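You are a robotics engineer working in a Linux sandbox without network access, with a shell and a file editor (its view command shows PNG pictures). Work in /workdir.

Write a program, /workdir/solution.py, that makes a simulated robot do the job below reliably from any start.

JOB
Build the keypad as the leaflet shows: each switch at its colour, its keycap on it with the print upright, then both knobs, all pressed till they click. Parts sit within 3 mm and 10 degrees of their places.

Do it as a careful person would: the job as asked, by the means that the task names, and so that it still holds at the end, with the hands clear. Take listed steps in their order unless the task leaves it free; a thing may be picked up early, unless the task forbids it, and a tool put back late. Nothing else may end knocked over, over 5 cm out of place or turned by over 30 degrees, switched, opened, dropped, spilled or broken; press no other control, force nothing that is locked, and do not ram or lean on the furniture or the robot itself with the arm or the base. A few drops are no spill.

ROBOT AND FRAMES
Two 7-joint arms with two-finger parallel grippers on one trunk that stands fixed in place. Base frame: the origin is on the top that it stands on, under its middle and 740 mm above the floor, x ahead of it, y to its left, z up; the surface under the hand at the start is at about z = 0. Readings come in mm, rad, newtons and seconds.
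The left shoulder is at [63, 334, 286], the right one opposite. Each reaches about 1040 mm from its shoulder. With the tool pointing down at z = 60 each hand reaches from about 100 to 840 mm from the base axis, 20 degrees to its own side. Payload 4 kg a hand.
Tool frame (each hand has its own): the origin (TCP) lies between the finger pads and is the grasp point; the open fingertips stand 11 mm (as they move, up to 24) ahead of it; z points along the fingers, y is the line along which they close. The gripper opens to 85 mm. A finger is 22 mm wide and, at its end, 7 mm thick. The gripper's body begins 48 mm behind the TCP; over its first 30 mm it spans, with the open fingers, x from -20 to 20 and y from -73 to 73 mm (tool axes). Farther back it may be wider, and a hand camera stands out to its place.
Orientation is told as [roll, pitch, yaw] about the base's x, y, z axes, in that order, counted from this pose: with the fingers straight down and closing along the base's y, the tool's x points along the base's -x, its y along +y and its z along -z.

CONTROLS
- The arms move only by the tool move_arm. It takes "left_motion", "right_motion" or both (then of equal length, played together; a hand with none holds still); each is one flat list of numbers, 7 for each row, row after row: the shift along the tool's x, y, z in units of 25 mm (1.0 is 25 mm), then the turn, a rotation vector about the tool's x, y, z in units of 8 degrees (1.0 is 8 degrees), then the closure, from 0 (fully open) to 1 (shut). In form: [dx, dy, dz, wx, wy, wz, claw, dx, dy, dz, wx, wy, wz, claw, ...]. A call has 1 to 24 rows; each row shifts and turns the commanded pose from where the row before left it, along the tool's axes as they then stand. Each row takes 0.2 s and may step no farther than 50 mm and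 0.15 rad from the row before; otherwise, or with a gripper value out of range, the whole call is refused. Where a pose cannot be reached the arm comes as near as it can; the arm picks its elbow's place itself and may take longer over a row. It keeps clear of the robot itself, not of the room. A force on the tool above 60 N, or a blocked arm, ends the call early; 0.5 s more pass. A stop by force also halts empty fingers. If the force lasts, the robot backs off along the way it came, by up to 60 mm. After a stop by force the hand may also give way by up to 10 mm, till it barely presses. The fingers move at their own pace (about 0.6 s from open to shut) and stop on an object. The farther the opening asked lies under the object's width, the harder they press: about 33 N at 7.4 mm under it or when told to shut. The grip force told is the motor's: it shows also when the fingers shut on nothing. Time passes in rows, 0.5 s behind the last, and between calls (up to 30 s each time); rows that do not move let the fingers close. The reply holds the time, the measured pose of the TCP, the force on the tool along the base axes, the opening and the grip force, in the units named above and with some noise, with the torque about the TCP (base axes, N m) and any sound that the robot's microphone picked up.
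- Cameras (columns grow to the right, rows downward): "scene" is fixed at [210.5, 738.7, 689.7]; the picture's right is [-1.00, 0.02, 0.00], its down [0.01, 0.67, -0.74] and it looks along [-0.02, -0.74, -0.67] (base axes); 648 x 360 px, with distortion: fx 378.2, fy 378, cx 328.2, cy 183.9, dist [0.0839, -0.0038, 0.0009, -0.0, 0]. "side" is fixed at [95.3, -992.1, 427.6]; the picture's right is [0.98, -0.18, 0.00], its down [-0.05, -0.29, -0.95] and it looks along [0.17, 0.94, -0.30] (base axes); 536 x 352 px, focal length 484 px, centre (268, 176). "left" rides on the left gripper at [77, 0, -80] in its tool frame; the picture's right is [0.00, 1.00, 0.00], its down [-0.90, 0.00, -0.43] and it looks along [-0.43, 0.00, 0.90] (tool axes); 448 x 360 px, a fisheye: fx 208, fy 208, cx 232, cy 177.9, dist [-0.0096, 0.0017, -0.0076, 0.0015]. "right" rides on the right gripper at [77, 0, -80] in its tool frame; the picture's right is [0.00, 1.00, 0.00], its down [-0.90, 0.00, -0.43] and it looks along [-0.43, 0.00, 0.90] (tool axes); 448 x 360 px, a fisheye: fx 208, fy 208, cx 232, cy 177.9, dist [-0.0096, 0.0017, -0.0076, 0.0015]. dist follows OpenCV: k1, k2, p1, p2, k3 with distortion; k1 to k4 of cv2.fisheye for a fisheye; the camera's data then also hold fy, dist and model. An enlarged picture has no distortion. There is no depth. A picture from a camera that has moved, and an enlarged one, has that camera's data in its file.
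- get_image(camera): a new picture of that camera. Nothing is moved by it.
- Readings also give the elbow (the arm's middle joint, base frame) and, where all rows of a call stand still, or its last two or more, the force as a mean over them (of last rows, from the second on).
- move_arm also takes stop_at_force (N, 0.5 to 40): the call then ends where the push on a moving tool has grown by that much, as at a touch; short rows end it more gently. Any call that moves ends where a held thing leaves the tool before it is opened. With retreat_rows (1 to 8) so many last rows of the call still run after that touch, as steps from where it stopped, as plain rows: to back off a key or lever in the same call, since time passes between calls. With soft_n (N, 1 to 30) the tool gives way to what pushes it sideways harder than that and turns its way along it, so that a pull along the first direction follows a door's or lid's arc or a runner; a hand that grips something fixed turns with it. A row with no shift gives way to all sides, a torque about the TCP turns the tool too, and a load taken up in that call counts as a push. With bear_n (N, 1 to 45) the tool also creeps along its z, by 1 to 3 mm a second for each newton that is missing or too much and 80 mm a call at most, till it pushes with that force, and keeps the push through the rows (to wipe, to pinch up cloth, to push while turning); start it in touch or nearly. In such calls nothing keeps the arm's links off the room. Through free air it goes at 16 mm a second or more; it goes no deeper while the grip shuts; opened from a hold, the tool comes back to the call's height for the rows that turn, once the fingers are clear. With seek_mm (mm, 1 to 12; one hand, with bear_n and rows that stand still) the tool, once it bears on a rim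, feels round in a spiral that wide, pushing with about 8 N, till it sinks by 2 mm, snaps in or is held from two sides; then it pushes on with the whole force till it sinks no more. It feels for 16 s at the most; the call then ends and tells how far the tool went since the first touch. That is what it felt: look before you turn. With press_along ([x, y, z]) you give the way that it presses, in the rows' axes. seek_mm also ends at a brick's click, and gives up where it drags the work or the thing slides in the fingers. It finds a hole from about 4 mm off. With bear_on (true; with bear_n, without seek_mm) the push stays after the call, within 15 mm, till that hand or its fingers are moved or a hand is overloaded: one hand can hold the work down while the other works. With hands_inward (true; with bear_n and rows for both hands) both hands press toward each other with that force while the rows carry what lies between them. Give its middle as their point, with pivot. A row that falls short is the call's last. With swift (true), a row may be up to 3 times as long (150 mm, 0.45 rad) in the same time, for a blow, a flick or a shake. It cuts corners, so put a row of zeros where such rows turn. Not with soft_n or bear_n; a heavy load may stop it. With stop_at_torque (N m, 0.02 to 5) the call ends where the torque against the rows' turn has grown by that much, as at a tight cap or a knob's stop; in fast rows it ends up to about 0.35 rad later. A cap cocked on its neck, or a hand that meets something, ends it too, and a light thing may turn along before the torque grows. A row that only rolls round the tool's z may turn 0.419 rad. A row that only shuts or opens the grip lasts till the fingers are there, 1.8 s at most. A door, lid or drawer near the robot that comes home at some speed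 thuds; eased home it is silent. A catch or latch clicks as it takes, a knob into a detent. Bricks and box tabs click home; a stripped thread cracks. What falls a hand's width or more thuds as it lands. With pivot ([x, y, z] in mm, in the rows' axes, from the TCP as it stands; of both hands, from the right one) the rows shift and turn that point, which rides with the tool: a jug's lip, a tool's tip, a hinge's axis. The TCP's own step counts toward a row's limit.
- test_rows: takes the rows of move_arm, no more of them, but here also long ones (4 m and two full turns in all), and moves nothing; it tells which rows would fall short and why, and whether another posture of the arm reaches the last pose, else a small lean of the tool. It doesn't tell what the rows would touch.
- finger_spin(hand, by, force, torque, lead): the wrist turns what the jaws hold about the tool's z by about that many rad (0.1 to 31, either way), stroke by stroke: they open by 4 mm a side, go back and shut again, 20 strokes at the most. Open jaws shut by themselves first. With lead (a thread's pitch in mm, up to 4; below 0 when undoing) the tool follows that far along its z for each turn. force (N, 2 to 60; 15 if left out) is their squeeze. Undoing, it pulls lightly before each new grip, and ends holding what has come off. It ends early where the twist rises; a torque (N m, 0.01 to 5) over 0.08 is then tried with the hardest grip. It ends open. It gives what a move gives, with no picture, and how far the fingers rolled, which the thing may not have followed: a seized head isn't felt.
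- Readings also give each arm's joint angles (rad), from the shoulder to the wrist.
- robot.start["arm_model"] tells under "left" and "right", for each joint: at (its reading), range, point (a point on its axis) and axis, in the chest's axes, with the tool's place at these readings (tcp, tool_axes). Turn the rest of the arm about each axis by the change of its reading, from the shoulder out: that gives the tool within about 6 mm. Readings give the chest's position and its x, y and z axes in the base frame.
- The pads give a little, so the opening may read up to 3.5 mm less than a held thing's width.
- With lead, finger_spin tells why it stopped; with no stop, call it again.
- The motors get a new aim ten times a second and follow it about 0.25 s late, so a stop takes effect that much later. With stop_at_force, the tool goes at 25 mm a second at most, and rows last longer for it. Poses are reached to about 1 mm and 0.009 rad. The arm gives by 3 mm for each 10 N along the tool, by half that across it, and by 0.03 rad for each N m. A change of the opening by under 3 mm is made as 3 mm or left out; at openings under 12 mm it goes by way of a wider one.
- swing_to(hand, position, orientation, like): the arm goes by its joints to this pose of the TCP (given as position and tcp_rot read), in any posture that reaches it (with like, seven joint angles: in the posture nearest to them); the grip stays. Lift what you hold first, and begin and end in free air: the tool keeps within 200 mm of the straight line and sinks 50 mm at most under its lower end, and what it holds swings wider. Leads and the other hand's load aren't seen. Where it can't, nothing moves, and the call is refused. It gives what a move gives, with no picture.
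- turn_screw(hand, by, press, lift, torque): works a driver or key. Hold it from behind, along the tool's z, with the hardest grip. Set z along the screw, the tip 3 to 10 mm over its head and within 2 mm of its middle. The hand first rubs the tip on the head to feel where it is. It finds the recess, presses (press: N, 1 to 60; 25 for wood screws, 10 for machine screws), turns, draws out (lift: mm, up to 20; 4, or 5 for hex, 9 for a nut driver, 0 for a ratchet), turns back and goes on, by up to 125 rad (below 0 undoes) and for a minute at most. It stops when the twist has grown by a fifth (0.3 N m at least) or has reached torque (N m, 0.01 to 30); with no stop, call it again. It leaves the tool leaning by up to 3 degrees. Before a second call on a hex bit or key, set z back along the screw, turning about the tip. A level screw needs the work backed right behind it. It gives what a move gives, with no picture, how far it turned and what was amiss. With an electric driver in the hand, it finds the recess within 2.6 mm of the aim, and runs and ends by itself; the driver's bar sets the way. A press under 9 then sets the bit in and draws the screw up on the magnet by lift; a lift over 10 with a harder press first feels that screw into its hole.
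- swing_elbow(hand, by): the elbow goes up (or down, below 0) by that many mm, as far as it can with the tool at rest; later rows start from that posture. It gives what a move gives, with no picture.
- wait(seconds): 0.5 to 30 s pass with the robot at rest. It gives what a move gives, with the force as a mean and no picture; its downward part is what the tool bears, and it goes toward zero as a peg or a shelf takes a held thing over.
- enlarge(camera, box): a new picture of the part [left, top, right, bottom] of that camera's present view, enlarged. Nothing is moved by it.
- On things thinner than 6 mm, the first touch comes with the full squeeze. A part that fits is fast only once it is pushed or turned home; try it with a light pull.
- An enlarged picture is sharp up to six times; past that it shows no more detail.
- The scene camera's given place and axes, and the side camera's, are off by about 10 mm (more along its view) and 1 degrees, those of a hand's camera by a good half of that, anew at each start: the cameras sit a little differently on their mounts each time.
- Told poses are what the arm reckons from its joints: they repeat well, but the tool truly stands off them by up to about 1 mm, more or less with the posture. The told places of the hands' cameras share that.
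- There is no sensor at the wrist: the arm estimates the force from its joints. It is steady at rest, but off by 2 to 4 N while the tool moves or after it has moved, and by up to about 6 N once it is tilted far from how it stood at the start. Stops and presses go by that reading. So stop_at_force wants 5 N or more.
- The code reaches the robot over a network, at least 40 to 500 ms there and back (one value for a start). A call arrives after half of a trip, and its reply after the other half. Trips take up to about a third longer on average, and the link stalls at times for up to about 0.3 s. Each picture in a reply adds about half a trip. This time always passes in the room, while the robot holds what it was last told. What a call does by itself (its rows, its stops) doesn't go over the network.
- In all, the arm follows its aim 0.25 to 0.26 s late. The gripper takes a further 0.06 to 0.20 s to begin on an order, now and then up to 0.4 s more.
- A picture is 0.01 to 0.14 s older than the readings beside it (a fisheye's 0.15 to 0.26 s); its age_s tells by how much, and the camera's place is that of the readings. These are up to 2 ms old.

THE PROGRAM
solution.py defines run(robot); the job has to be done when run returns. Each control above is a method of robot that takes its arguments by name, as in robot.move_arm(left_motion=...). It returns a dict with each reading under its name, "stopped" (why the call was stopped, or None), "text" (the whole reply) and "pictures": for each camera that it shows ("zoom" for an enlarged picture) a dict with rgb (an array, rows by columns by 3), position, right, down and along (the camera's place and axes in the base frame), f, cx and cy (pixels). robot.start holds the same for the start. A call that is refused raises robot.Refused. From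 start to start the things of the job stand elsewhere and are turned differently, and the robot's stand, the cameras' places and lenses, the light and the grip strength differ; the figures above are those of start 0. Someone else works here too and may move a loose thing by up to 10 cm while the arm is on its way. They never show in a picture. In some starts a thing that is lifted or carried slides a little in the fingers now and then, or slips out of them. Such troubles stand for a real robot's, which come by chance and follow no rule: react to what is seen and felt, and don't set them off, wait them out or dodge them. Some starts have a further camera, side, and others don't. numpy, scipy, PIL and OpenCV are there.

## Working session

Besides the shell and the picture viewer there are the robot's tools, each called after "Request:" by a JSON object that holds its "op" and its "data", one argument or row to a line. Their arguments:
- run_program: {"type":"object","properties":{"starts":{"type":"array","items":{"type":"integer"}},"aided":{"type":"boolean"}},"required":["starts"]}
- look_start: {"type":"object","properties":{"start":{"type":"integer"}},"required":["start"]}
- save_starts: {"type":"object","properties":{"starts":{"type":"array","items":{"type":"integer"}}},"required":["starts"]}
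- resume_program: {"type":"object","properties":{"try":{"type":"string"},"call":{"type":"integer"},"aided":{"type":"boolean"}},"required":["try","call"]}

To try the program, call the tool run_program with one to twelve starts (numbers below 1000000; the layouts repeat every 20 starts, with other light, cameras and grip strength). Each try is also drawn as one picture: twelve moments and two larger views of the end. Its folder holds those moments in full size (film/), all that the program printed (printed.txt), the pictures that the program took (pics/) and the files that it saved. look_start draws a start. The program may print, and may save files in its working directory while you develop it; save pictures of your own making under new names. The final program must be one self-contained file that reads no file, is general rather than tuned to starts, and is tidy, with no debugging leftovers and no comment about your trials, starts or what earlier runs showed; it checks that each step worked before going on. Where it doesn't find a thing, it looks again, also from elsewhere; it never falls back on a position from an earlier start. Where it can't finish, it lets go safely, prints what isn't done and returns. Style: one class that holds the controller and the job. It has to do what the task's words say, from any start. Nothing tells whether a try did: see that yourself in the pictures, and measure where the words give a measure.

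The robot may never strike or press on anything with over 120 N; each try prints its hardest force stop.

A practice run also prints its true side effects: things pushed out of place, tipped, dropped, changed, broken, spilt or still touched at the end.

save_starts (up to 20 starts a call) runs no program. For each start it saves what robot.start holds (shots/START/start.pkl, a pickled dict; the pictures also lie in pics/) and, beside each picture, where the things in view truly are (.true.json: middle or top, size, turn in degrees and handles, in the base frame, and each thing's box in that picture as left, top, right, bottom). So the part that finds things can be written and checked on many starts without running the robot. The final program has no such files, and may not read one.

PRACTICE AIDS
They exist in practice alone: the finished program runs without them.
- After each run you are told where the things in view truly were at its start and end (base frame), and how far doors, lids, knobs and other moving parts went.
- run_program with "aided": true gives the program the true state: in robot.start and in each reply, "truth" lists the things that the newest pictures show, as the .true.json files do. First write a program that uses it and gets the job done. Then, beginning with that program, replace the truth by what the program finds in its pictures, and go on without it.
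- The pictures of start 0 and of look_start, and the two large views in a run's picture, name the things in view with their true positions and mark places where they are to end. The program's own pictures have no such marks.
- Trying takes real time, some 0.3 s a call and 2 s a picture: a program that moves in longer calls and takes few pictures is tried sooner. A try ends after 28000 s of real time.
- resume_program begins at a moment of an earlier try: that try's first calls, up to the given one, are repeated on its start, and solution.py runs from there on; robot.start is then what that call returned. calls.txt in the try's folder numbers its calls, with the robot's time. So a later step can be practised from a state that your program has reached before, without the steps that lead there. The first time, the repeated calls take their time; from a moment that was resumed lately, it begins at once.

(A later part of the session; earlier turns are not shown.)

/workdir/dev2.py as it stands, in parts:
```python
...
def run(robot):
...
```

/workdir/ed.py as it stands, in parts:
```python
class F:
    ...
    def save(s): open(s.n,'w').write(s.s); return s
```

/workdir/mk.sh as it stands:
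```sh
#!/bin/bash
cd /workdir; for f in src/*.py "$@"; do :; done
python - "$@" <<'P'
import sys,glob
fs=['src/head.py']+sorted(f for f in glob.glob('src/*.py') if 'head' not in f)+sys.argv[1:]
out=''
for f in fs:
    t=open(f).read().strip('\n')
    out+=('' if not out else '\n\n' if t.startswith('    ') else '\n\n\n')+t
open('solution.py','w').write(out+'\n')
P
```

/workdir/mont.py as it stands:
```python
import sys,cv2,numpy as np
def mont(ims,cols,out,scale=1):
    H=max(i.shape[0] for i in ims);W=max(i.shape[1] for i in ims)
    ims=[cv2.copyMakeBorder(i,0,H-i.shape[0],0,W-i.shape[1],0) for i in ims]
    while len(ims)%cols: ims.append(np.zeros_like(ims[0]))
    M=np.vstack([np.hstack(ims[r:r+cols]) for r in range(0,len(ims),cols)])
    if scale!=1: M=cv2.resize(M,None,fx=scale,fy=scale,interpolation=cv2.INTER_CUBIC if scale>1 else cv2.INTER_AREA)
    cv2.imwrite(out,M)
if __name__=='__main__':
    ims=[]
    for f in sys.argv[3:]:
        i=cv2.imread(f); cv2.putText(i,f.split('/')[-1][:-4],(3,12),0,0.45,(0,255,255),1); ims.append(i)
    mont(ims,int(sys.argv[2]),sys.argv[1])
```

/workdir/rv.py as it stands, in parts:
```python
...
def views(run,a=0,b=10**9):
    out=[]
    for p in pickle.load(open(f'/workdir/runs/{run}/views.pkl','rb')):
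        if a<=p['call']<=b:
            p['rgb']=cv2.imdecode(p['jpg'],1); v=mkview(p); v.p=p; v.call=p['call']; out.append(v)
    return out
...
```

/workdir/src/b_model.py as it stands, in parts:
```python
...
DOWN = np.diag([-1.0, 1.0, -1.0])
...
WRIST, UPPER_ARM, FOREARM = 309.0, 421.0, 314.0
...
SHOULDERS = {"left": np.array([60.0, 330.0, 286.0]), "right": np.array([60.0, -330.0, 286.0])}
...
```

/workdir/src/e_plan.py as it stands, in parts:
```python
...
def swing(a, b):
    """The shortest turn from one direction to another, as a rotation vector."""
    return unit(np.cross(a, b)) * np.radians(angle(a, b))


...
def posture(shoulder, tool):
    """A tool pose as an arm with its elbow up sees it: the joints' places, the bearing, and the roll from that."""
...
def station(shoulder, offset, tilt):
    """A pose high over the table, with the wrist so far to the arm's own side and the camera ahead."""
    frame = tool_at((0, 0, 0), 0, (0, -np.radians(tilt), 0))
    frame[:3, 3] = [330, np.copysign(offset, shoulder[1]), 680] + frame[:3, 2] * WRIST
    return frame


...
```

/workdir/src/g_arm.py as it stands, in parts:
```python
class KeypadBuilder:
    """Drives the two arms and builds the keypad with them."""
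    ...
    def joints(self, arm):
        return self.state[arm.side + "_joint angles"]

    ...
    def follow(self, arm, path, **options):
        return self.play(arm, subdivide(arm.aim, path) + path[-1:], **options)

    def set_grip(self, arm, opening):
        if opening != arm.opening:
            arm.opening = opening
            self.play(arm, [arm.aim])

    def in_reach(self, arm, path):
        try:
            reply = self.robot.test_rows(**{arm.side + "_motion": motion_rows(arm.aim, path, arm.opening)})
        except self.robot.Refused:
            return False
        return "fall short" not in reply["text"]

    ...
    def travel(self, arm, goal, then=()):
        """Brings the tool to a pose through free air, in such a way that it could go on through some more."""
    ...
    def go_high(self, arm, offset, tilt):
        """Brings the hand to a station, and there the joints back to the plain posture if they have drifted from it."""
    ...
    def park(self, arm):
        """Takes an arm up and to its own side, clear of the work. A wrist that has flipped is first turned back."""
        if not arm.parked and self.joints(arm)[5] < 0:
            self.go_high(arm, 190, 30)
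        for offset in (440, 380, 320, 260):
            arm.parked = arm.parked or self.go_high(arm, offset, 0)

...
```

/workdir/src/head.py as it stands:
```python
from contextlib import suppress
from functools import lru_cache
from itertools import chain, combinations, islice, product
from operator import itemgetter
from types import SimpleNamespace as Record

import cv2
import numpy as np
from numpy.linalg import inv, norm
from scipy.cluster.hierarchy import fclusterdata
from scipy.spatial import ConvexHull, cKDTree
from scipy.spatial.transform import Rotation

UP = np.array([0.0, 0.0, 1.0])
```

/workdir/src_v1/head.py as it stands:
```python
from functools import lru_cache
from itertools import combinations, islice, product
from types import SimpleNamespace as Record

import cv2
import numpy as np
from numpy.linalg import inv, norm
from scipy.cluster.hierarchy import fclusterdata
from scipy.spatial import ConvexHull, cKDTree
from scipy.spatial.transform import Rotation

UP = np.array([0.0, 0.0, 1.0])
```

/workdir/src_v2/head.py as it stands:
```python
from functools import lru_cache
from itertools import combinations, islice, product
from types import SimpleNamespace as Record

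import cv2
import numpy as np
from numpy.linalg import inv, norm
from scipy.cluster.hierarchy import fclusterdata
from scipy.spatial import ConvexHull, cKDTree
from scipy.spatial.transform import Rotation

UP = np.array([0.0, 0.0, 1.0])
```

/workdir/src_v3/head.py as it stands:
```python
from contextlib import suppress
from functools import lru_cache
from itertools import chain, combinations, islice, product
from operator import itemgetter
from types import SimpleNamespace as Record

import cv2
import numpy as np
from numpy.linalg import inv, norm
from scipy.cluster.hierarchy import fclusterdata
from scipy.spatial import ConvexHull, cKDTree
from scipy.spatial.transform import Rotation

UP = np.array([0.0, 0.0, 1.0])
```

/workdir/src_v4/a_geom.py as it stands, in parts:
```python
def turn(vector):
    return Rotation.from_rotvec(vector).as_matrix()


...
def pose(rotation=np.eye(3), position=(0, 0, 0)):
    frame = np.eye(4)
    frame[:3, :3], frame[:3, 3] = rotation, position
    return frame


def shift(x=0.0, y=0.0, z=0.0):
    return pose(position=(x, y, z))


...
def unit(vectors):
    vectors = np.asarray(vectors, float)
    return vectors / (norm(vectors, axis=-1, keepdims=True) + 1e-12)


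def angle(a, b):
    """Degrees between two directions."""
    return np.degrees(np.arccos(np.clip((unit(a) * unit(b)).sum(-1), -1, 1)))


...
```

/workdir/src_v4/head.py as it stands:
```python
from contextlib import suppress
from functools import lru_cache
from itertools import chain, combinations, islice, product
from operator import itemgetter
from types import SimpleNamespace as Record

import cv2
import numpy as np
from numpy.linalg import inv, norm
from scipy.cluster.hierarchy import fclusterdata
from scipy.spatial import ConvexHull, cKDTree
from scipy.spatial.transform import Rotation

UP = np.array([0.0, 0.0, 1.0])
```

```bash
cd /workdir && cat > el.py <<'P'
from off import *
import glob
st=pickle.load(open('shots/0/start.pkl','rb')); np.set_printoptions(suppress=True,linewidth=200,precision=1)
def fk(side,q):
    m=st['arm_model'][side]; T=np.eye(4)
    for a,p,ax,v in zip(m['at'],m['point'],m['axis'],q):
        R=turn(np.array(ax)*(v-a)); T=T@pose(R,np.array(p)-R@p)
    return shift(0,0,286)@T@pose(np.array(m['tool_axes']).T,m['tcp'])
rows=[]
for f in glob.glob('runs/01[6-9]_*/joints.npy')+glob.glob('runs/02[12]_*/joints.npy'):
    J=np.load(f)[:1500]; last=None
    for r in J:
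        side='left' if r[1] else 'right'; sh=SHOULDERS[side]
        if r[4]>150 or last is not None and norm(r[2:8]-last)<25: continue
        last=r[2:8]; T=fk(side,r[8:]); T[:3,3]=r[2:5]; h=posture(sh,T); way=unit(h.wrist-sh); rise=unit(UP-way*way[2]); lat=np.cross(rise,way)
        sw=lambda p:np.degrees(np.arctan2((p-sh)@lat,(p-sh)@rise)); rear=h.wrist-T[:3,2]*FOREARM
        bend=angle(h.wrist-h.elbow,T[:3,2])
        rows.append((sw(r[5:8]),sw(rear),bend,angle(T[:3,2],-UP),h.stretch,*rear,*r[5:8],r[13],*h.wrist))
A=np.array(rows); np.save('v/el.npy',A); print(len(A))
for lo,hi in ((0,5),(5,25),(25,42),(42,70)):
    m=(A[:,3]>=lo)&(A[:,3]<hi); a,b=A[m,0],A[m,1]; k=(a@b)/(b@b+1e-9)
    print('lean',lo,hi,m.sum(),'sw std',a.std().round(),'slope',k.round(2),'resid',(a-k*b).std().round(),'p99',np.percentile(abs(a-k*b),99).round(),'max',abs(a).max().round())
a0=np.array([0,0,110.]); d=unit([-160,0,590.]); D=norm(np.cross(A[:,8:11]-a0,d),axis=1); R=norm(np.cross(A[:,5:8]-a0,d),axis=1)
for lo,hi in ((0,60),(60,100),(100,140),(140,180),(180,220),(220,260),(260,320),(320,999)):
    m=(R>=lo)&(R<hi); print('rear-mast',lo,hi,m.sum(),'near',(D[m]<135).sum(),'behind',((A[m,8]<-60)&(D[m]<250)).sum(),'low',(A[m,10]<330).sum())
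print('low:',A[A[:,10]<300][::4,[0,1,2,3,4,8,9,10,11]][:14])
P
python el.py
```

```text
6583
lean 0 5 4842 sw std 19.0 slope 0.32 resid 19.0 p99 51.0 max 106.0
lean 5 25 844 sw std 21.0 slope 0.41 resid 21.0 p99 54.0 max 80.0
lean 25 42 686 sw std 32.0 slope 0.58 resid 28.0 p99 69.0 max 90.0
lean 42 70 211 sw std 49.0 slope 0.94 resid 31.0 p99 74.0 max 128.0
rear-mast 0 60 8 near 3 behind 0 low 0
rear-mast 60 100 0 near 0 behind 0 low 0
rear-mast 100 140 13 near 0 behind 0 low 0
rear-mast 140 180 38 near 1 behind 2 low 1
rear-mast 180 220 55 near 10 behind 1 low 0
rear-mast 220 260 70 near 11 behind 0 low 0
rear-mast 260 320 342 near 9 behind 0 low 0
rear-mast 320 999 6043 near 27 behind 0 low 52
low: [[ -80.   -37.7  102.7   45.2  716.7  380.   -57.   287.     1.8]
 [ -85.7  -39.2   80.    44.9  617.3  441.  -151.   286.     1.4]
 [  86.4   57.9   62.1   60.   428.7   83.9   86.1  225.     0.7]
 [ -88.1  -39.4   78.3   46.3  603.6  434.1 -136.9  265.     1.4]
 [ -84.1  -59.2   74.6   60.1  612.3  447.  -167.1  264.     1. ]
 [ -81.4  -32.4  102.4   59.9  623.   448.  -168.1  273.9    1.9]
 [ -85.6  -43.1   65.    46.9  525.7  480.2 -348.1  273.9    1.1]
 [ -81.3  -61.4   59.6   60.   408.   475.2 -396.1  263.     0.4]
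 [ -93.5  -57.3   71.2   59.9  537.5  471.  -273.9  215.     1. ]
 [ -68.7  -59.3   73.8   60.2  629.   434.1 -136.   287.8    1. ]]
```

```bash
cd /workdir && cat > el2.py <<'P'
import numpy as np
from numpy.linalg import norm
np.set_printoptions(suppress=True,linewidth=200,precision=0)
A=np.load('v/el.npy'); a0=np.array([0,0,110.]); d=np.array([-160,0,590.]); d/=norm(d)
D=norm(np.cross(A[:,8:11]-a0,d),axis=1); bad=(D<135)|(A[:,8]<-60)&(D<250); W=norm(np.cross(A[:,12:15]-a0,d),axis=1)
for name,x,edges in (('rear_x',A[:,5],(-400,-150,-100,-50,0,50,100,999)),('wrist-mast',W,(0,120,150,180,210,240,280,999))):
    print(name,[f"{lo}..{hi}: {bad[(x>=lo)&(x<hi)].sum()}/{((x>=lo)&(x<hi)).sum()}" for lo,hi in zip(edges,edges[1:])])
print(A[bad][::3][:,[0,1,2,3,4,5,6,8,9,10,12,13,14]])
P
python el2.py
```

```text
rear_x ['-400..-150: 33/49', '-150..-100: 3/21', '-100..-50: 3/16', '-50..0: 1/38', '0..50: 2/87', '50..100: 4/96', '100..999: 12/6272']
wrist-mast ['0..120: 4/8', '120..150: 0/9', '150..180: 12/53', '180..210: 23/129', '210..240: 3/237', '240..280: 13/625', '280..999: 7/5522']
[[   5.   40.   59.   40.  519. -218.  188.   -7.  -22.  565.  -15.  182.  325.]
 [  -2.   45.   59.   46.  523. -272.  180.   -2.   22.  508.  -46.  180.  239.]
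 [  32.   35.   64.   37.  568.   -1.  325.    2.   36.  485.  161.  229.  293.]
 [ -31.  -19.   67.   30.  528.   83. -330.  -11.  -12.  521.  150. -189.  317.]
 [  -3.   43.   57.   44.  518. -239.  182.   20.   11.  529.  -21.  181.  268.]
 [  51.   15.   70.   20.  577.  216.  306.    9.   39.  481.  256.  205.  379.]
 [  35.   -0.   41.    0.  443.  153.   82.  -49.  -70.  598.  153.   84.  413.]
 [  36.   -0.   36.    0.  428.  208.   60.  -12.  -41.  583.  208.   61.  381.]
 [ -16.   50.   68.   52.  525. -360.  165.   10.   25.  507. -112.  165.  253.]
 [ -18.   49.   68.   52.  531. -370.  166.    6.   35.  489. -123.  166.  233.]
 [ -22.   56.   74.   60.  547. -414.  166.   -2.   59.  435. -141.  166.  175.]
 [   4.   30.   52.   30.  529. -158.  196.    4.  -10.  553.   -1.  195.  315.]
 [   8.   46.   58.   46.  493. -216.  160.   -7.  -19.  561.   11.  161.  304.]
 [   3.   49.   59.   50.  518. -255.  178.   -6.   27.  498.  -14.  179.  222.]
 [  33.   -0.   47.    0.  506.  149.  152.  -33.  -40.  576.  148.  153.  406.]
 [ -27.  -36.   36.   37.  331.  -71.    7.  -32.   34.  571.  116.    4.  294.]
 [  -3.  -50.   86.   60.  576. -263. -370.  -10.  -44.  465.  -27. -235.  216.]
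 [  -1.  -49.   86.   60.  586. -274. -376.  -11.  -53.  446.  -38. -241.  195.]
 [   2.   59.   66.   60.  508. -286.  164.   -2.   36.  483.  -13.  165.  196.]
 [  41.   -0.   29.    0.  327.  183.  -49.  -57.  -83.  606.  182.  -50.  403.]
 [ 128.   42.   48.   45.  275. -131. -168. -186.  -63.   73.   61.  -56.  268.]]
```

```bash
cd /workdir && python - <<'P'
import pickle,numpy as np
from scipy.spatial.transform import Rotation as R
P=[p for p in pickle.load(open('runs/022_start32/views.pkl','rb')) if 2955<p['call']<2978]
s='POSES=[\n'+''.join(' %s,\n'%np.r_[p['tool'][:3,3],R.from_matrix(p['tool'][:3,:3]).as_rotvec()].round(4).tolist() for p in P)+']\n'
print([p['call'] for p in P],s)
open('exp6.py','w').write(s+'''def run(robot):
    np.set_printoptions(suppress=True,precision=2,linewidth=200)
    k=KeypadBuilder(robot); L,arm=k.arms
    def say(t): print(t,np.round(k.state['right_position']),'E',np.round(k.state['right_elbow']),np.round(k.joints(arm),1),k.state['stopped'],[l[:60] for l in k.state['text'].split('\\n') if 'short' in l or 'leant' in l])
    for a in k.arms: k.follow(a,[shift(z=max(370-a.aim[2,3],0))@a.aim])
    k.park(L); k.set_grip(arm,28); T=[pose(turn(p[3:]),p[:3]) for p in POSES]
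    k.go_high(arm,210,0); k.travel(arm,T[0]); k.travel(arm,T[1]); say('insp')
    k.mind_elbow=lambda arm:24
    before=T[2]@shift(z=60)
    k.travel(arm,T[2]); say('glance'); k.follow(arm,[T[2]@shift(z=31)]); say('mid'); k.follow(arm,[T[2]@shift(z=51)]); say('before')
    for name,d in (('+x',(50,0,0)),('up',(0,0,50)),('+x up',(40,0,40)),('-y',(0,-50,0)),('+y',(0,50,0)),('+y up',(0,40,40)),('-x',(-50,0,0)),('+x+y up',(40,40,30))): print(name,k.in_reach(arm,[shift(*d)@arm.aim]),end='; ')
    up=pose(turn(0.3*swing(arm.aim[:3,2],-UP))@arm.aim[:3,:3],arm.aim[:3,3]+[0,0,10]); print('straighten',k.in_reach(arm,[up]))
    k.state=robot.swing_elbow(hand='right',by=300); say('elbow')
    print('park',k.go_high(arm,210,0)); say('after')
    if arm.aim[2,3]<200:
        g=station(arm.shoulder,210,0)
        try: k.state=robot.swing_to(hand='right',position=list(g[:3,3]),orientation=list(Rotation.from_matrix(g[:3,:3]@DOWN).as_euler('xyz'))); say('swing')
        except robot.Refused as e: print(e)
''')
P
./mk.sh exp6.py && python -c "import solution"
```

```text
[2961, 2964, 2973] POSES=[
 [183.5, 79.9, 86.6, 3.0326, 0.8158, 0.0054],
 [286.1, 75.1, 66.4, -3.0332, -0.816, -0.003],
 [218.5, 36.5, 85.2, -2.6335, -0.7225, -1.0948],
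]
```

Request:
{"op": "run_program", "data": {
  "starts": [32]
}}

```text
start 32: the program ran to its end; ended at 56 s after 33 calls; force stops 0; side effects: none; picture: runs/023_start32/film.png
truly, at the start (base frame, mm): keypad case middle [150.0, 112.0, 18.0], turned 174.0 degrees; red key switch middle [287.0, 342.0, 18.0], turned -90.0 degrees; red keycap middle [314.0, -126.0, 11.0], turned -72.0 degrees; orange key switch middle [189.0, 309.0, 9.0], turned -5.0 degrees; orange keycap middle [277.0, 44.0, 5.0], turned 108.0 degrees; yellow key switch middle [311.0, 174.0, 9.0], turned -40.0 degrees; yellow keycap middle [307.0, -32.0, 11.0], turned -147.0 degrees; green key switch middle [187.0, 394.0, 8.0], turned -62.0 degrees; green keycap middle [90.0, -53.0, 5.0], turned -153.0 degrees; teal key switch middle [193.0, 205.0, 9.0], turned -27.0 degrees; teal keycap middle [94.0, -13.0, 5.0], turned 131.0 degrees; blue key switch middle [320.0, 267.0, 8.0], turned 79.0 degrees; blue keycap middle [329.0, -196.0, 9.0], turned 13.0 degrees; purple key switch middle [266.0, 324.0, 12.0], turned 163.0 degrees; purple keycap middle [150.0, -49.0, 5.0], turned -123.0 degrees; pink key switch middle [397.0, 339.0, 9.0], turned -147.0 degrees
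truly, at the end (base frame, mm): keypad case middle [100.0, 137.0, 18.0], turned 152.0 degrees; red key switch middle [287.0, 342.0, 18.0], turned -90.0 degrees; red keycap middle [314.0, -126.0, 11.0], turned -72.0 degrees; orange key switch middle [189.0, 309.0, 9.0], turned -5.0 degrees; orange keycap middle [323.0, 5.0, 5.0], turned 110.0 degrees; yellow key switch middle [311.0, 174.0, 9.0], turned -40.0 degrees; yellow keycap middle [307.0, -32.0, 11.0], turned -147.0 degrees; green key switch middle [187.0, 394.0, 8.0], turned -62.0 degrees; green keycap middle [90.0, -53.0, 5.0], turned -153.0 degrees; teal key switch middle [193.0, 205.0, 9.0], turned -27.0 degrees; teal keycap middle [94.0, -13.0, 5.0], turned 131.0 degrees; blue key switch middle [320.0, 267.0, 8.0], turned 79.0 degrees; blue keycap middle [329.0, -196.0, 9.0], turned 13.0 degrees; purple key switch middle [266.0, 324.0, 12.0], turned 163.0 degrees; purple keycap middle [150.0, -49.0, 5.0], turned -123.0 degrees; pink key switch middle [397.0, 339.0, 9.0], turned -147.0 degrees
insp [286.  76.  67.] E [ 235. -128.  611.] [ 0.9  0.7 -0.3  1.8  0.3  0.7 -0.8] None []
glance [219.  37.  85.] E [-200.  -93.  517.] [ 2.4  1.   1.1  2.5  0.4 -0.3 -1.6] None []
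mid [238.  48.  63.] E [-188.  -56.  488.] [ 2.3  1.1  1.1  2.5  0.3 -0.4 -1.6] None []
before [249.  55.  49.] E [-187.  -63.   74.] [ 2.4  2.1  2.   2.5  1.2 -1.5 -2.8] None []
+x False; up False; +x up False; -y False; +y False; +y up False; -x True; +x+y up False; straighten False
elbow [249.  55.  49.] E [-187.  -63.   74.] [ 2.4  2.1  2.   2.5  1.2 -1.5 -2.8] None []
park False
after [249.  55.  49.] E [-187.  -63.   74.] [ 2.4  2.1  2.   2.5  1.2 -1.5 -2.8] None []
swing [ 330. -210.  371.] E [  48. -344.  706.] [ 0.6 -0.   0.2  1.7  0.   1.5 -0.4] None []
```

```bash
cd /workdir && wc -l src/*.py && cat src/head.py src/e_plan.py
```

```text
  101 src/a_geom.py
  104 src/b_model.py
  141 src/c_fit.py
  130 src/d_see.py
  179 src/e_plan.py
  126 src/f_find.py
  101 src/f_parts.py
   97 src/f_plan.py
  347 src/g_arm.py
  378 src/h_job.py
   14 src/head.py
 1718 total
from contextlib import suppress
from functools import lru_cache
from itertools import chain, combinations, islice, product
from operator import itemgetter
from types import SimpleNamespace as Record

import cv2
import numpy as np
from numpy.linalg import inv, norm
from scipy.cluster.hierarchy import fclusterdata
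from scipy.spatial import ConvexHull, cKDTree
from scipy.spatial.transform import Rotation

UP = np.array([0.0, 0.0, 1.0])
def obstacle(body, frame=np.eye(4)):
    corners = apply(frame, body.corners)
    return Record(planes=body.planes @ inv(frame), low=corners.min(0), high=corners.max(0))


def grown(body, margin):
    return Record(planes=body.planes - [0, 0, 0, margin], low=body.low - margin, high=body.high + margin)


def half_space(plane):
    """The obstacle that lies behind a plane."""
    return Record(planes=plane[None], low=np.full(3, -np.inf), high=np.full(3, np.inf))


def depth_in(body, points):
    """How deep points lie inside an obstacle; below zero outside it."""
    return -(points @ body.planes[:, :3].T + body.planes[:, 3]).max(-1)


@lru_cache(maxsize=None)
def hand_points(opening, closed):
    """Points all over a hand whose pads move between two openings, with the room that each of them needs."""
    groups = [(pad_solids(width), 2.5, 0.7) for width in {opening, (opening + closed) / 2, closed}]
    groups += [(link_solids(opening), 6, 2.5), (HAND_BODY, 20, 6)]
    points = [shape(solids, spacing=spacing).marks[:, 0] for solids, spacing, _ in groups]
    room = np.concatenate([np.full(len(some), group[2]) for some, group in zip(points, groups)])
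    points = np.vstack(points)
    keep = np.unique((points / 1.5).round(), axis=0, return_index=True)[1]
    return points[keep], room[keep]


def clearance(points, room, obstacles, enough=10.0):
    """The least spare room between some points and the table or any obstacle."""
    least = min(enough, (points[:, 2] - room).min())
    reach = enough + room.max()
    low, high = points.min(0) - reach, points.max(0) + reach
    for body in obstacles:
        if least >= 0 and (body.low < high).all() and (body.high > low).all():
            near = ((points > body.low - reach) & (points < body.high + reach)).all(1)
            if near.any():
                least = min(least, -(depth_in(body, points[near]) + room[near]).max())
    return least


def wrap(degrees):
    return (degrees + 180) % 360 - 180


def heading(vector):
    return np.degrees(np.arctan2(vector[1], vector[0]))


def swing(a, b):
    """The shortest turn from one direction to another, as a rotation vector."""
    return unit(np.cross(a, b)) * np.radians(angle(a, b))


def tool_at(position, yaw, lean=(0, 0, 0)):
    """A tool pose whose camera stands toward the yaw, leaning by a rotation vector."""
    return pose(turn(lean) @ about("z", yaw + 180) @ DOWN, position)


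def posture(shoulder, tool):
    """A tool pose as an arm with its elbow up sees it: the joints' places, the bearing, and the roll from that."""
    forward, along = tool[:3, 0], tool[:3, 2]
    wrist = tool[:3, 3] - along * WRIST
    stretch = norm(wrist - shoulder)
    way = (wrist - shoulder) / stretch
    rise = (UP - way * way[2]) / np.sqrt(1.000001 - way[2] ** 2)
    ahead = (UPPER_ARM ** 2 - FOREARM ** 2 + stretch ** 2) / (2 * stretch)
    elbow = shoulder + way * ahead + rise * np.sqrt(max(UPPER_ARM ** 2 - ahead ** 2, 0))
    roll = wrap(heading(forward + along * forward[2] / (1 - along[2])) - heading(way))
    return Record(wrist=wrist, elbow=elbow, stretch=stretch, bearing=heading(way), roll=roll)


def forearm_room(arm, elbow, wrist):
    """How far the middle line of a forearm is from all that it has to keep off."""
    points = elbow + np.array([[0], [0.35], [0.7]]) * (wrist - elbow)
    return min((-depth_in(body, points).max() for body in arm.bounds), default=1000)


def strain(arm, tool):
    """How awkward a pose is for an arm; infinite out of its reach, or where its links would touch something."""
    held = posture(arm.shoulder, tool)
    if not 248 < held.stretch < 728 or norm((held.wrist - arm.shoulder)[:2]) < 100:
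        return np.inf
    bend, lean = np.degrees(np.arccos(np.clip([(held.wrist - held.elbow) @ tool[:3, 2] / FOREARM, -tool[2, 2]], -1, 1)))
    room = forearm_room(arm, held.elbow, held.wrist)
    if bend > 114 or room < 35:
        return np.inf
    excess = np.array([(abs(held.roll) - 110) / 35, (310 - held.stretch) / 40, (held.stretch - 620) / 70,
                       (bend - 90) / 20, (35 - bend) / 15, (150 - room) / 50])
    return (np.maximum(excess, 0) ** 2).sum() + (lean / 35) ** 2


def best_first(options, refine):
    """What comes of refining some options, cheapest first. Both come with their cost; refining can only add to it."""
    ready = []
    for cost, option in sorted((entry for entry in options if entry[0] < np.inf), key=itemgetter(0)):
        while ready and ready[0][0] <= cost:
            yield ready.pop(0)
        ready += [(cost + extra, result) for extra, result in refine(*option) if extra < np.inf]
        ready.sort(key=itemgetter(0))
    yield from ready


def between(a, b, step, degrees):
    """Poses along the straight way from one pose to another, that one included."""
    count = max(1, int(np.ceil(max(gap(a, b) / step, twist(a, b) / degrees))))
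    spin = Rotation.from_matrix(a[:3, :3].T @ b[:3, :3]).as_rotvec()
    return [pose(a[:3, :3] @ turn(spin * t), a[:3, 3] * (1 - t) + b[:3, 3] * t)
            for t in np.arange(1, count + 1) / count]


def subdivide(start, path, step=42, degrees=8):
    return [frame for a, b in zip([start, *path], path) for frame in between(a, b, step, degrees)]


def transit(shoulder, start, goal, rolls, height, bow):
    """A way up to a height, across and down, that rolls the wrist as given and keeps it off the shoulder."""
    first, last = posture(shoulder, start), posture(shoulder, goal)
    heights = max(start[2, 3], height), max(goal[2, 3], height)
    leans = swing(-UP, start[:3, 2]), swing(-UP, goal[:3, 2])
    count = int(np.clip(np.ceil(max(abs(rolls[1] - rolls[0]) / 45, gap(start, goal) / 130)), 2, 7))
    path = []
    for t in np.linspace(0, 1, count + 1):
        def blend(a, b):
            return a * (1 - t) + b * t
        offset = (blend(first.wrist, last.wrist) - shoulder + bow * min(1, 3 * t, 3 - 3 * t))[:2]
        least = min(275, blend(*(norm((end.wrist - shoulder)[:2]) for end in (first, last))))
        offset = unit(offset) * max(norm(offset), least)
        frame = tool_at((0, 0, blend(*heights)), heading(offset) + blend(*rolls), blend(*leans))
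        frame[:2, 3] = shoulder[:2] + offset + frame[:2, 2] * WRIST
        path.append(frame)
    return path


def ways_out(tool):
    """Poses to which the tool may first draw back, if it cannot rise from where it is."""
    return ([tool] + [tool @ shift(z=-back) for back in (50, 110)]
            + [shift(*aside) @ tool for reach in (40, 80) for aside in circle(reach, 5, sides=8)])


def distinct(start, path):
    """A path without the poses that the next one repeats, or that it starts from."""
    return [a for a, b in zip(path, path[1:]) if not alike(a, b, 2, 2) and not alike(a, start, 2, 2)] + path[-1:]


def motion_rows(start, frames, opening):
    rows = []
    for a, b in zip([start, *frames], frames):
        step = inv(a) @ b
        spin = Rotation.from_matrix(step[:3, :3]).as_rotvec(degrees=True)
        rows += [*step[:3, 3] / 25, *spin / 8, 1 - opening / WIDE]
    return [float(value) for value in rows]


def station(shoulder, offset, tilt):
    """A pose high over the table, with the wrist so far to the arm's own side and the camera ahead."""
    frame = tool_at((0, 0, 0), 0, (0, -np.radians(tilt), 0))
    frame[:3, 3] = [330, np.copysign(offset, shoulder[1]), 680] + frame[:3, 2] * WRIST
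    return frame


def vantages(point, least_back):
    """Pairs of poses that show a point from two sides, each with how poorly it does."""
    leans = [(0, 0, 0)] + circle(0.35, 0, sides=8) + circle(0.7, 0, sides=8)
    for yaw, lean, back, side in product(range(0, 360, 30), leans, (least_back, least_back + 70), (-1, 1)):
        frame = tool_at(point, yaw, lean) @ shift(z=-back)
        pair = frame @ shift(-85, side * 55, -80), frame @ shift(0, 0, -60)
        slant = max(angle((tool @ MOUNT)[:3, 3] - point, UP) for tool in pair)
        yield (slant / 45) ** 4 + norm(lean) + back / 45, pair


MAST = obstacle(solid(circle(24, 110, sides=8), circle(24, 900, (-212, 0), 8)))
ROBOT_BODY = [MAST] + [obstacle(solid(*rings)) for rings in (
    [circle(48, 0, sides=12), circle(48, 90, sides=12)],
    [square(95, 27, 88, (-17, 0)), square(95, 27, 113, (-17, 0))],
    *([circle(48, 0, at, 12), circle(48, 330, at, 12)] for at in SHOULDERS.values()))]
```

```bash
cd /workdir && cat src/g_arm.py
```

```text
class KeypadBuilder:
    """Drives the two arms and builds the keypad with them."""

    def __init__(self, robot):
        self.robot = robot
        self.state = robot.start
        self.arms = [self.new_arm(side) for side in SHOULDERS]
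        self.fixtures, self.walls, self.holders = [], [], []
        self.case, self.seated, self.done = None, (), []
        self.parts, self.sources, self.duds = [], [], []
        self.clearings = np.zeros((0, 3))
        self.clicked = False

    def new_arm(self, side):
        model = self.robot.start["arm_model"][side]
        signs = np.sign([model["axis"][0][2], model["axis"][6][2] * -model["tool_axes"][2][2]])
        arm = Record(side=side, shoulder=SHOULDERS[side], bearing_sign=signs[0], roll_sign=signs[1], mount=MOUNT,
                     bounds=[grown(MAST, 40)], white=None, opening=WIDE, load=None, readings=3, parked=False)
        arm.aim = self.tool(arm)
        return arm

    # Moving

    def tool(self, arm):
        rotation = Rotation.from_euler("xyz", self.state[arm.side + "_tcp_rot"]).as_matrix()
        return pose(rotation @ DOWN, self.state[arm.side + "_position"])

    def width(self, arm):
        return self.state[arm.side + "_grip_width"]

    def joints(self, arm):
        return self.state[arm.side + "_joint angles"]

    def listen(self, reply):
        """Notes whether the last sound was of a part snapping home or of one popping off."""
        snap, pop = reply["text"].rfind("snap"), reply["text"].rfind("pop")
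        if snap != pop:
            self.clicked = snap > pop

    def roll(self, arm):
        """The wrist's roll as posture() counts it, on the side of its end stop that the joint is on."""
        joint = arm.roll_sign * np.degrees(self.joints(arm)[6])
        return joint + wrap(posture(arm.shoulder, arm.aim).roll - joint)

    def mind_elbow(self, arm):
        """Raises an elbow that has swung out toward something. Tells how many rows may run till the next check."""
        plain = posture(arm.shoulder, arm.aim)

        def room():
            return forearm_room(arm, self.state[arm.side + "_elbow"], plain.wrist)

        if room() < min(95, forearm_room(arm, plain.elbow, plain.wrist) - 40):
            self.state = self.robot.swing_elbow(hand=arm.side, by=70)
        return int(np.clip(room() / 25 - 1, 1, 24))

    def play(self, arm, frames, **options):
        """Runs the tool through closely spaced poses. Tells whether it came to the last one."""
        arm.parked = False
        while frames:
            count = 24 if alike(arm.aim, frames[-1], 45, 5) else self.mind_elbow(arm)
            batch, frames = frames[:count], frames[count:]
            rows = motion_rows(arm.aim, batch, arm.opening)
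            self.state = self.robot.move_arm(**{arm.side + "_motion": rows}, **options)
            arm.aim, reached = batch[-1], self.tool(arm)
            self.listen(self.state)
            if self.state["stopped"] or "short" in self.state["text"]:
                arm.aim, arm.readings = reached, 1
                return False
        if not alike(arm.aim, reached, 3, 2):
            return False
        arm.readings += 1
        error = inv(arm.aim) @ reached
        gain = max(1 / arm.readings, 0.25)
        arm.aim = arm.aim @ pose(turn(gain * Rotation.from_matrix(error[:3, :3]).as_rotvec()), gain * error[:3, 3])
        return True

    def follow(self, arm, path, **options):
        return self.play(arm, subdivide(arm.aim, path) + path[-1:], **options)

    def set_grip(self, arm, opening):
        if opening != arm.opening:
            arm.opening = opening
            self.play(arm, [arm.aim])

    def in_reach(self, arm, path):
        try:
            reply = self.robot.test_rows(**{arm.side + "_motion": motion_rows(arm.aim, path, arm.opening)})
        except self.robot.Refused:
            return False
        return "fall short" not in reply["text"]

    def obstacles(self, but=(), tight=False):
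        """All that is known to stand on the table, but for some loose parts. Unless tight, with margins for doubt."""
        bodies = ROBOT_BODY + list(map(half_space, self.walls))
        bodies += [grown(body, -1 if tight else 10) for body in self.fixtures]
        bodies += [grown(body, -2.5 if tight else 0) for body in self.holders]
        if self.case is not None:
            bodies += [obstacle(body, self.case) for body in CASE]
            bodies += [obstacle(KINDS[name].hull, self.case @ shift(*at, KINDS[name].seat)) for name, at in self.seated]
        for part in self.parts:
            if not among(part, but):
                bodies.append(obstacle(ANY_PART, shift(*part.place[:2])) if part.frame is None
                              else obstacle(part.kind.hull, part.frame))
        return bodies

    def routes(self, arm, start, roll, goal, load=None):
        """Ways between two poses that touch nothing, the most direct first, each with the roll at its end."""
        points, room = hand_points(*[GAPE if load or arm.opening <= GAPE else arm.opening] * 2)
        if load:
            cargo = apply(load.held, load.part.kind.hull.corners)
            points, room = np.vstack([points, cargo]), np.r_[room, np.zeros(len(cargo))]
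        obstacles = self.obstacles(but=[load and load.part])
        spares = [min(clearance(apply(end, points), room, obstacles) - 1, 8) for end in (start, goal)]

        def is_free(first, path):
            return all(strain(arm, frame) < np.inf for frame in path[:-1]) and all(
                clearance(apply(frame, points), room, obstacles)
                >= min([8] + [spare + gap(frame, end) / 25 for spare, end in zip(spares, (start, goal))])
                for frame in subdivide(first, path, 15, 12))

        final = posture(arm.shoulder, goal).roll
        if alike(start, goal, 130, 20) and is_free(start, [goal]):
            yield [goal], roll + wrap(final - roll)
        out, back = (next((way for way in ways_out(end) if is_free(end, [way, shift(z=120) @ way])), end)
                     for end in (start, goal))
        roll += wrap(posture(arm.shoulder, out).roll - roll)
        inward = unit([280, 0, 0] - (start[:3, 3] + goal[:3, 3]) / 2 * [1, 1, 0])
        for final in [final] + [final - np.copysign(360, final)] * int(abs(final) > 120):
            rolls = roll, final + wrap(posture(arm.shoulder, back).roll - final)
            paths = (distinct(start, [out, *transit(arm.shoulder, out, back, rolls, height, inward * bow), back, goal])
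                     for height, bow in product((90, 150, 240, 350), (0, 90)))
            yield from islice(((path, final) for path in paths if is_free(start, path)), 3)

    def travel(self, arm, goal, then=()):
        """Brings the tool to a pose through free air, in such a way that it could go on through some more."""
        for path, _ in self.routes(arm, arm.aim, self.roll(arm), goal, arm.load):
            if self.in_reach(arm, path + list(then)):
                arrived = self.follow(arm, path)
                self.mind_elbow(arm)
                return arrived
        return False

    def is_twisted(self, arm, limit):
        joints = self.joints(arm)
        return abs(joints[2]) > limit or abs(joints[4]) > 2 or joints[5] < 0

    def go_high(self, arm, offset, tilt):
        """Brings the hand to a station, and there the joints back to the plain posture if they have drifted from it."""
        goal = station(arm.shoulder, offset, tilt)
        if any(wall @ goal[:, 3] < 130 for wall in self.walls) or not self.travel(arm, goal):
            return False
        if self.is_twisted(arm, 0.4):
            joints, plain = self.joints(arm), posture(arm.shoulder, arm.aim)
            like = [arm.bearing_sign * np.radians(plain.bearing), 0, 0, joints[3], 0, abs(joints[5]),
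                    arm.roll_sign * np.radians(plain.roll)]
            with suppress(self.robot.Refused):
                self.state = self.robot.swing_to(hand=arm.side, position=list(self.state[arm.side + "_position"]),
                                                 orientation=list(self.state[arm.side + "_tcp_rot"]),
                                                 like=[float(value) for value in like])
                arm.aim, arm.readings = self.tool(arm), 1
        return True

    def park(self, arm):
        """Takes an arm up and to its own side, clear of the work. A wrist that has flipped is first turned back."""
        if not arm.parked and self.joints(arm)[5] < 0:
            self.go_high(arm, 190, 30)
        for offset in (440, 380, 320, 260):
            arm.parked = arm.parked or self.go_high(arm, offset, 0)

    def make_way(self, arm):
        for other in self.arms:
            if other is not arm or self.is_twisted(arm, 1.5):
                self.park(other)

    # Looking

    def picture(self, arm, centre, half):
        """An enlarged picture round a pixel of a hand's camera."""
        lens = self.robot.start["pictures"][arm.side]
        size = np.array(lens["rgb"].shape[1::-1])
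        half = int(np.clip(half, 37, size.min() // 2))
        centre = np.clip(np.round(centre), half, size - half).astype(int)
        zoom = self.robot.enlarge(camera=arm.side, box=[*(centre - half).tolist(), *(centre + half).tolist()])
        self.listen(zoom)
        return new_view(zoom["pictures"]["zoom"], self.tool(arm), self.width(arm), arm)

    def look(self, arm, point, size):
        """An enlarged picture of so many mm round a point."""
        lens = self.robot.start["pictures"][arm.side]
        local = apply(inv(self.tool(arm) @ arm.mount), point)
        centre = (lens["cx"], lens["cy"]) + unit(local[:2]) * lens["f"] * np.radians(angle(local, UP))
        return self.picture(arm, centre, lens["f"] * np.arctan(size / 2 / norm(local)))

    def look_around(self, arm):
        return [self.picture(arm, centre, 60) for centre in product((122, 232, 342), (62, 165))]

    def calibrate(self):
        """Raises both hands, and finds how each one's camera sits from pictures of its fingers."""
        for arm in sorted(self.arms, key=lambda arm: -abs(arm.aim[1, 3])):
            self.follow(arm, [shift(z=max(370 - arm.aim[2, 3], 0)) @ arm.aim])
            self.set_grip(arm, WIDE)
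            self.go_high(arm, 210, -15)
        for arm in self.arms:
            views, share = [], 0
            for offset, tilt in ((80, -15), (80, 30), (210, 0), (140, -25)):
                if share < 0.74:
                    self.go_high(arm, offset, tilt)
                    views += [self.look(arm, apply(arm.aim, (0, side * 45, -8)), 65) for side in (-1, 1)]
                    if len(views) > 2:
                        arm.mount, share = find_mount(views[-4:])
            self.go_high(arm, 210, -15)

    def survey(self, stations):
        """Looks over the whole table with both hands: for the case, the loose parts, and all that is in the way."""
        views = []
        for arm in self.arms:
            if self.case is not None:
                self.make_way(arm)
            own = [view for offset, tilt in stations if self.go_high(arm, offset, tilt)
                   for view in self.look_around(arm)]
            if arm.white is None:
                arm.white = table_colour(own or self.look_around(arm))
            views += own
        case, share = find_case(views, self.seated)
        if share < 0.45:
            return False
        if self.case is None:
            self.fixtures, self.walls = find_obstacles(stereo_points(views), case)
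            for arm in self.arms:
                arm.bounds += [grown(body, 10) for body in self.fixtures] + list(map(half_space, self.walls))
        self.case, self.holders = case, find_holders(views)
        former, self.parts = self.parts, []
        for colour in [*COLOURS, "black"]:
            spots = find_spots(views, colour, case_patches(case, self.seated, colour), self.fixtures)
            if colour == "black":
                spots = [spot for spot in spots if spot.belief > 0.5 and not self.neighbours(spot, 19)]
            self.parts += [spot for spot in spots if spot.belief > 0.2 or stations is OTHER_STATIONS]
        for part, old in product(self.parts, former):
            if part.colour == old.colour and norm(part.place - old.place) < 15:
                part.kind, part.tried, part.landed = old.kind, old.tried, old.landed
        places = grid(np.arange(150, 560, 15), span(300, 15), [0])
        self.clearings = places[bare_places(views, places, 30)]
        return True

    def neighbours(self, part, reach):
        return sorted((other for other in self.parts if other is not part and norm(other.place - part.place) < reach),
                      key=lambda other: norm(other.place - part.place))

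    def can_see_from(self, tool, point, obstacles):
        points, room = hand_points(GAPE, GAPE)
        return (clearance(apply(tool, points), room, obstacles) > 5
                and in_sight(point + 12 * UP, (tool @ MOUNT)[:3, 3], ROBOT_BODY + self.fixtures))

    def watch(self, point, shunned, least_back):
        """Pictures of a point from two sides, by the hand that gets there best and not from the shunned poses."""
        obstacles, options, refused = self.obstacles(), [], []
        case = obstacle(CASE[0], self.case)
        rim = [corner for corner in point + np.array(circle(8, -4, sides=4)) if depth_in(case, corner) < -1]
        for cost, (first, second) in vantages(point, least_back):
            if cost < 8:
                cost += gap(first, self.case) / 150 + 5 * sum(twist(first, tool) < 50 for tool in shunned)
                cost += sum(not in_sight(corner, (tool @ MOUNT)[:3, 3], [case])
                            for corner, tool in product(rim, (first, second)))
                options += [(cost + (strain(arm, first) + strain(arm, second)) / 2 + norm(arm.shoulder - point) / 300
                             + (1.5 if arm.parked else twist(first, arm.aim) / 200), arm, first, second)
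                            for arm in self.arms]
        for cost, arm, first, second in sorted(options, key=itemgetter(0)):
            if cost == np.inf or len(refused) > 16:
                break
            if (not any(other is arm and alike(first, tool, 50, 12) for other, tool in refused)
                    and all(self.can_see_from(tool, point, obstacles) for tool in (first, second))):
                self.make_way(arm)
                self.set_grip(arm, GAPE)
                if self.travel(arm, first, then=[second]):
                    views = [self.look(arm, point, 75)]
                    if self.travel(arm, second):
                        shunned.append(first)
                        return views + [self.look(arm, point, 75)]
                refused.append((arm, first))
        return []

    def is_over(self, point, at):
        return norm(apply(inv(self.case), point)[:2] - at) < 8

    def is_on_seat(self, kind, frame, at):
        local = inv(self.case @ shift(*at, kind.seat)) @ frame
        return norm(local[:3, 3] / [4, 4, 2]) < 1 and angle(local[:3, 2], UP) < 6

    def inspect(self, part):
        """Finds out what a part is and how it lies. Forgets it if it is not there, or is something else."""
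        shunned, sureness = [], None
        back = 90 if part.kind is None and norm(part.place - self.case[:3, 3]) > 380 else 0
        for _ in range(3):
            beside = [(name, at) for name, at in self.seated if not self.is_over(part.place, at)]
            known = case_patches(self.case, beside, part.colour)
            seen = [min(blobs(view, part.colour, known), key=lambda blob: norm(blob.place - part.place), default=None)
                    for view in self.watch(part.place, shunned, back)]
            if not any(seen):
                break
            if all(blob and blob.whole for blob in seen):
                kinds = [KINDS["keycap"]] if ("switch", HOLES.get(part.colour)) in beside else kinds_of(part.colour)
                kind, frame, sureness = identify(part.colour, kinds, seen)
                margin = 1
                if kind.name == "keycap" and angle(frame[:3, 2], UP) < 62:
                    frame, margin = print_upright([blob.view for blob in seen], frame)
                if sureness < 0.35 or any(name == kind.name and self.is_on_seat(kind, frame, at)
                                          for name, at in self.seated):
                    break
                if sureness > 0.6 and margin > 0.12:
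                    part.kind, part.frame, part.place = kind, frame, apply(frame, (0, 0, kind.waist))
                    self.forget(*[other for other in self.neighbours(part, 12) if other.colour == part.colour])
                    return True
                back *= sureness < 0.5
            part.place = next(blob for blob in seen if blob).place
        if sureness is not None:
            self.duds.append(part)
        self.forget(part)
        return False

    def forget(self, *parts):
        self.parts = [part for part in self.parts if not among(part, parts)]

    def is_dud(self, part):
        return any(dud.colour == part.colour and norm(dud.place - part.place) < 15 for dud in self.duds)

    def doubt(self, part, step):
        """Ranks the spots that may be a step's part: like parts tend to lie together, and not far from the case."""
        if part.kind is step.kind:
            return 0
        apart = np.mean([norm(place - part.place) for kind, place in self.sources if kind is step.kind] or [0])
        return 2 - part.belief + (apart + norm(part.place - self.case[:3, 3])) / 400

    def find(self, step):
        """The loose part for a step, freshly looked at. If it is not where it was, the table is looked over anew."""
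        for stations in (None, STATIONS, OTHER_STATIONS):
            if stations and not self.survey(stations):
                continue
            likely = [part for part in self.parts if part.colour == step.colour and (
                stations is OTHER_STATIONS or part.kind is step.kind or part.kind is None and not self.is_dud(part))]
            for part in sorted(likely, key=lambda part: self.doubt(part, step)):
                if among(part, self.parts):
                    found = self.inspect(part)
                    if found and part.kind is step.kind:
                        return part
                    if not (found or stations):
                        break
        return None
```

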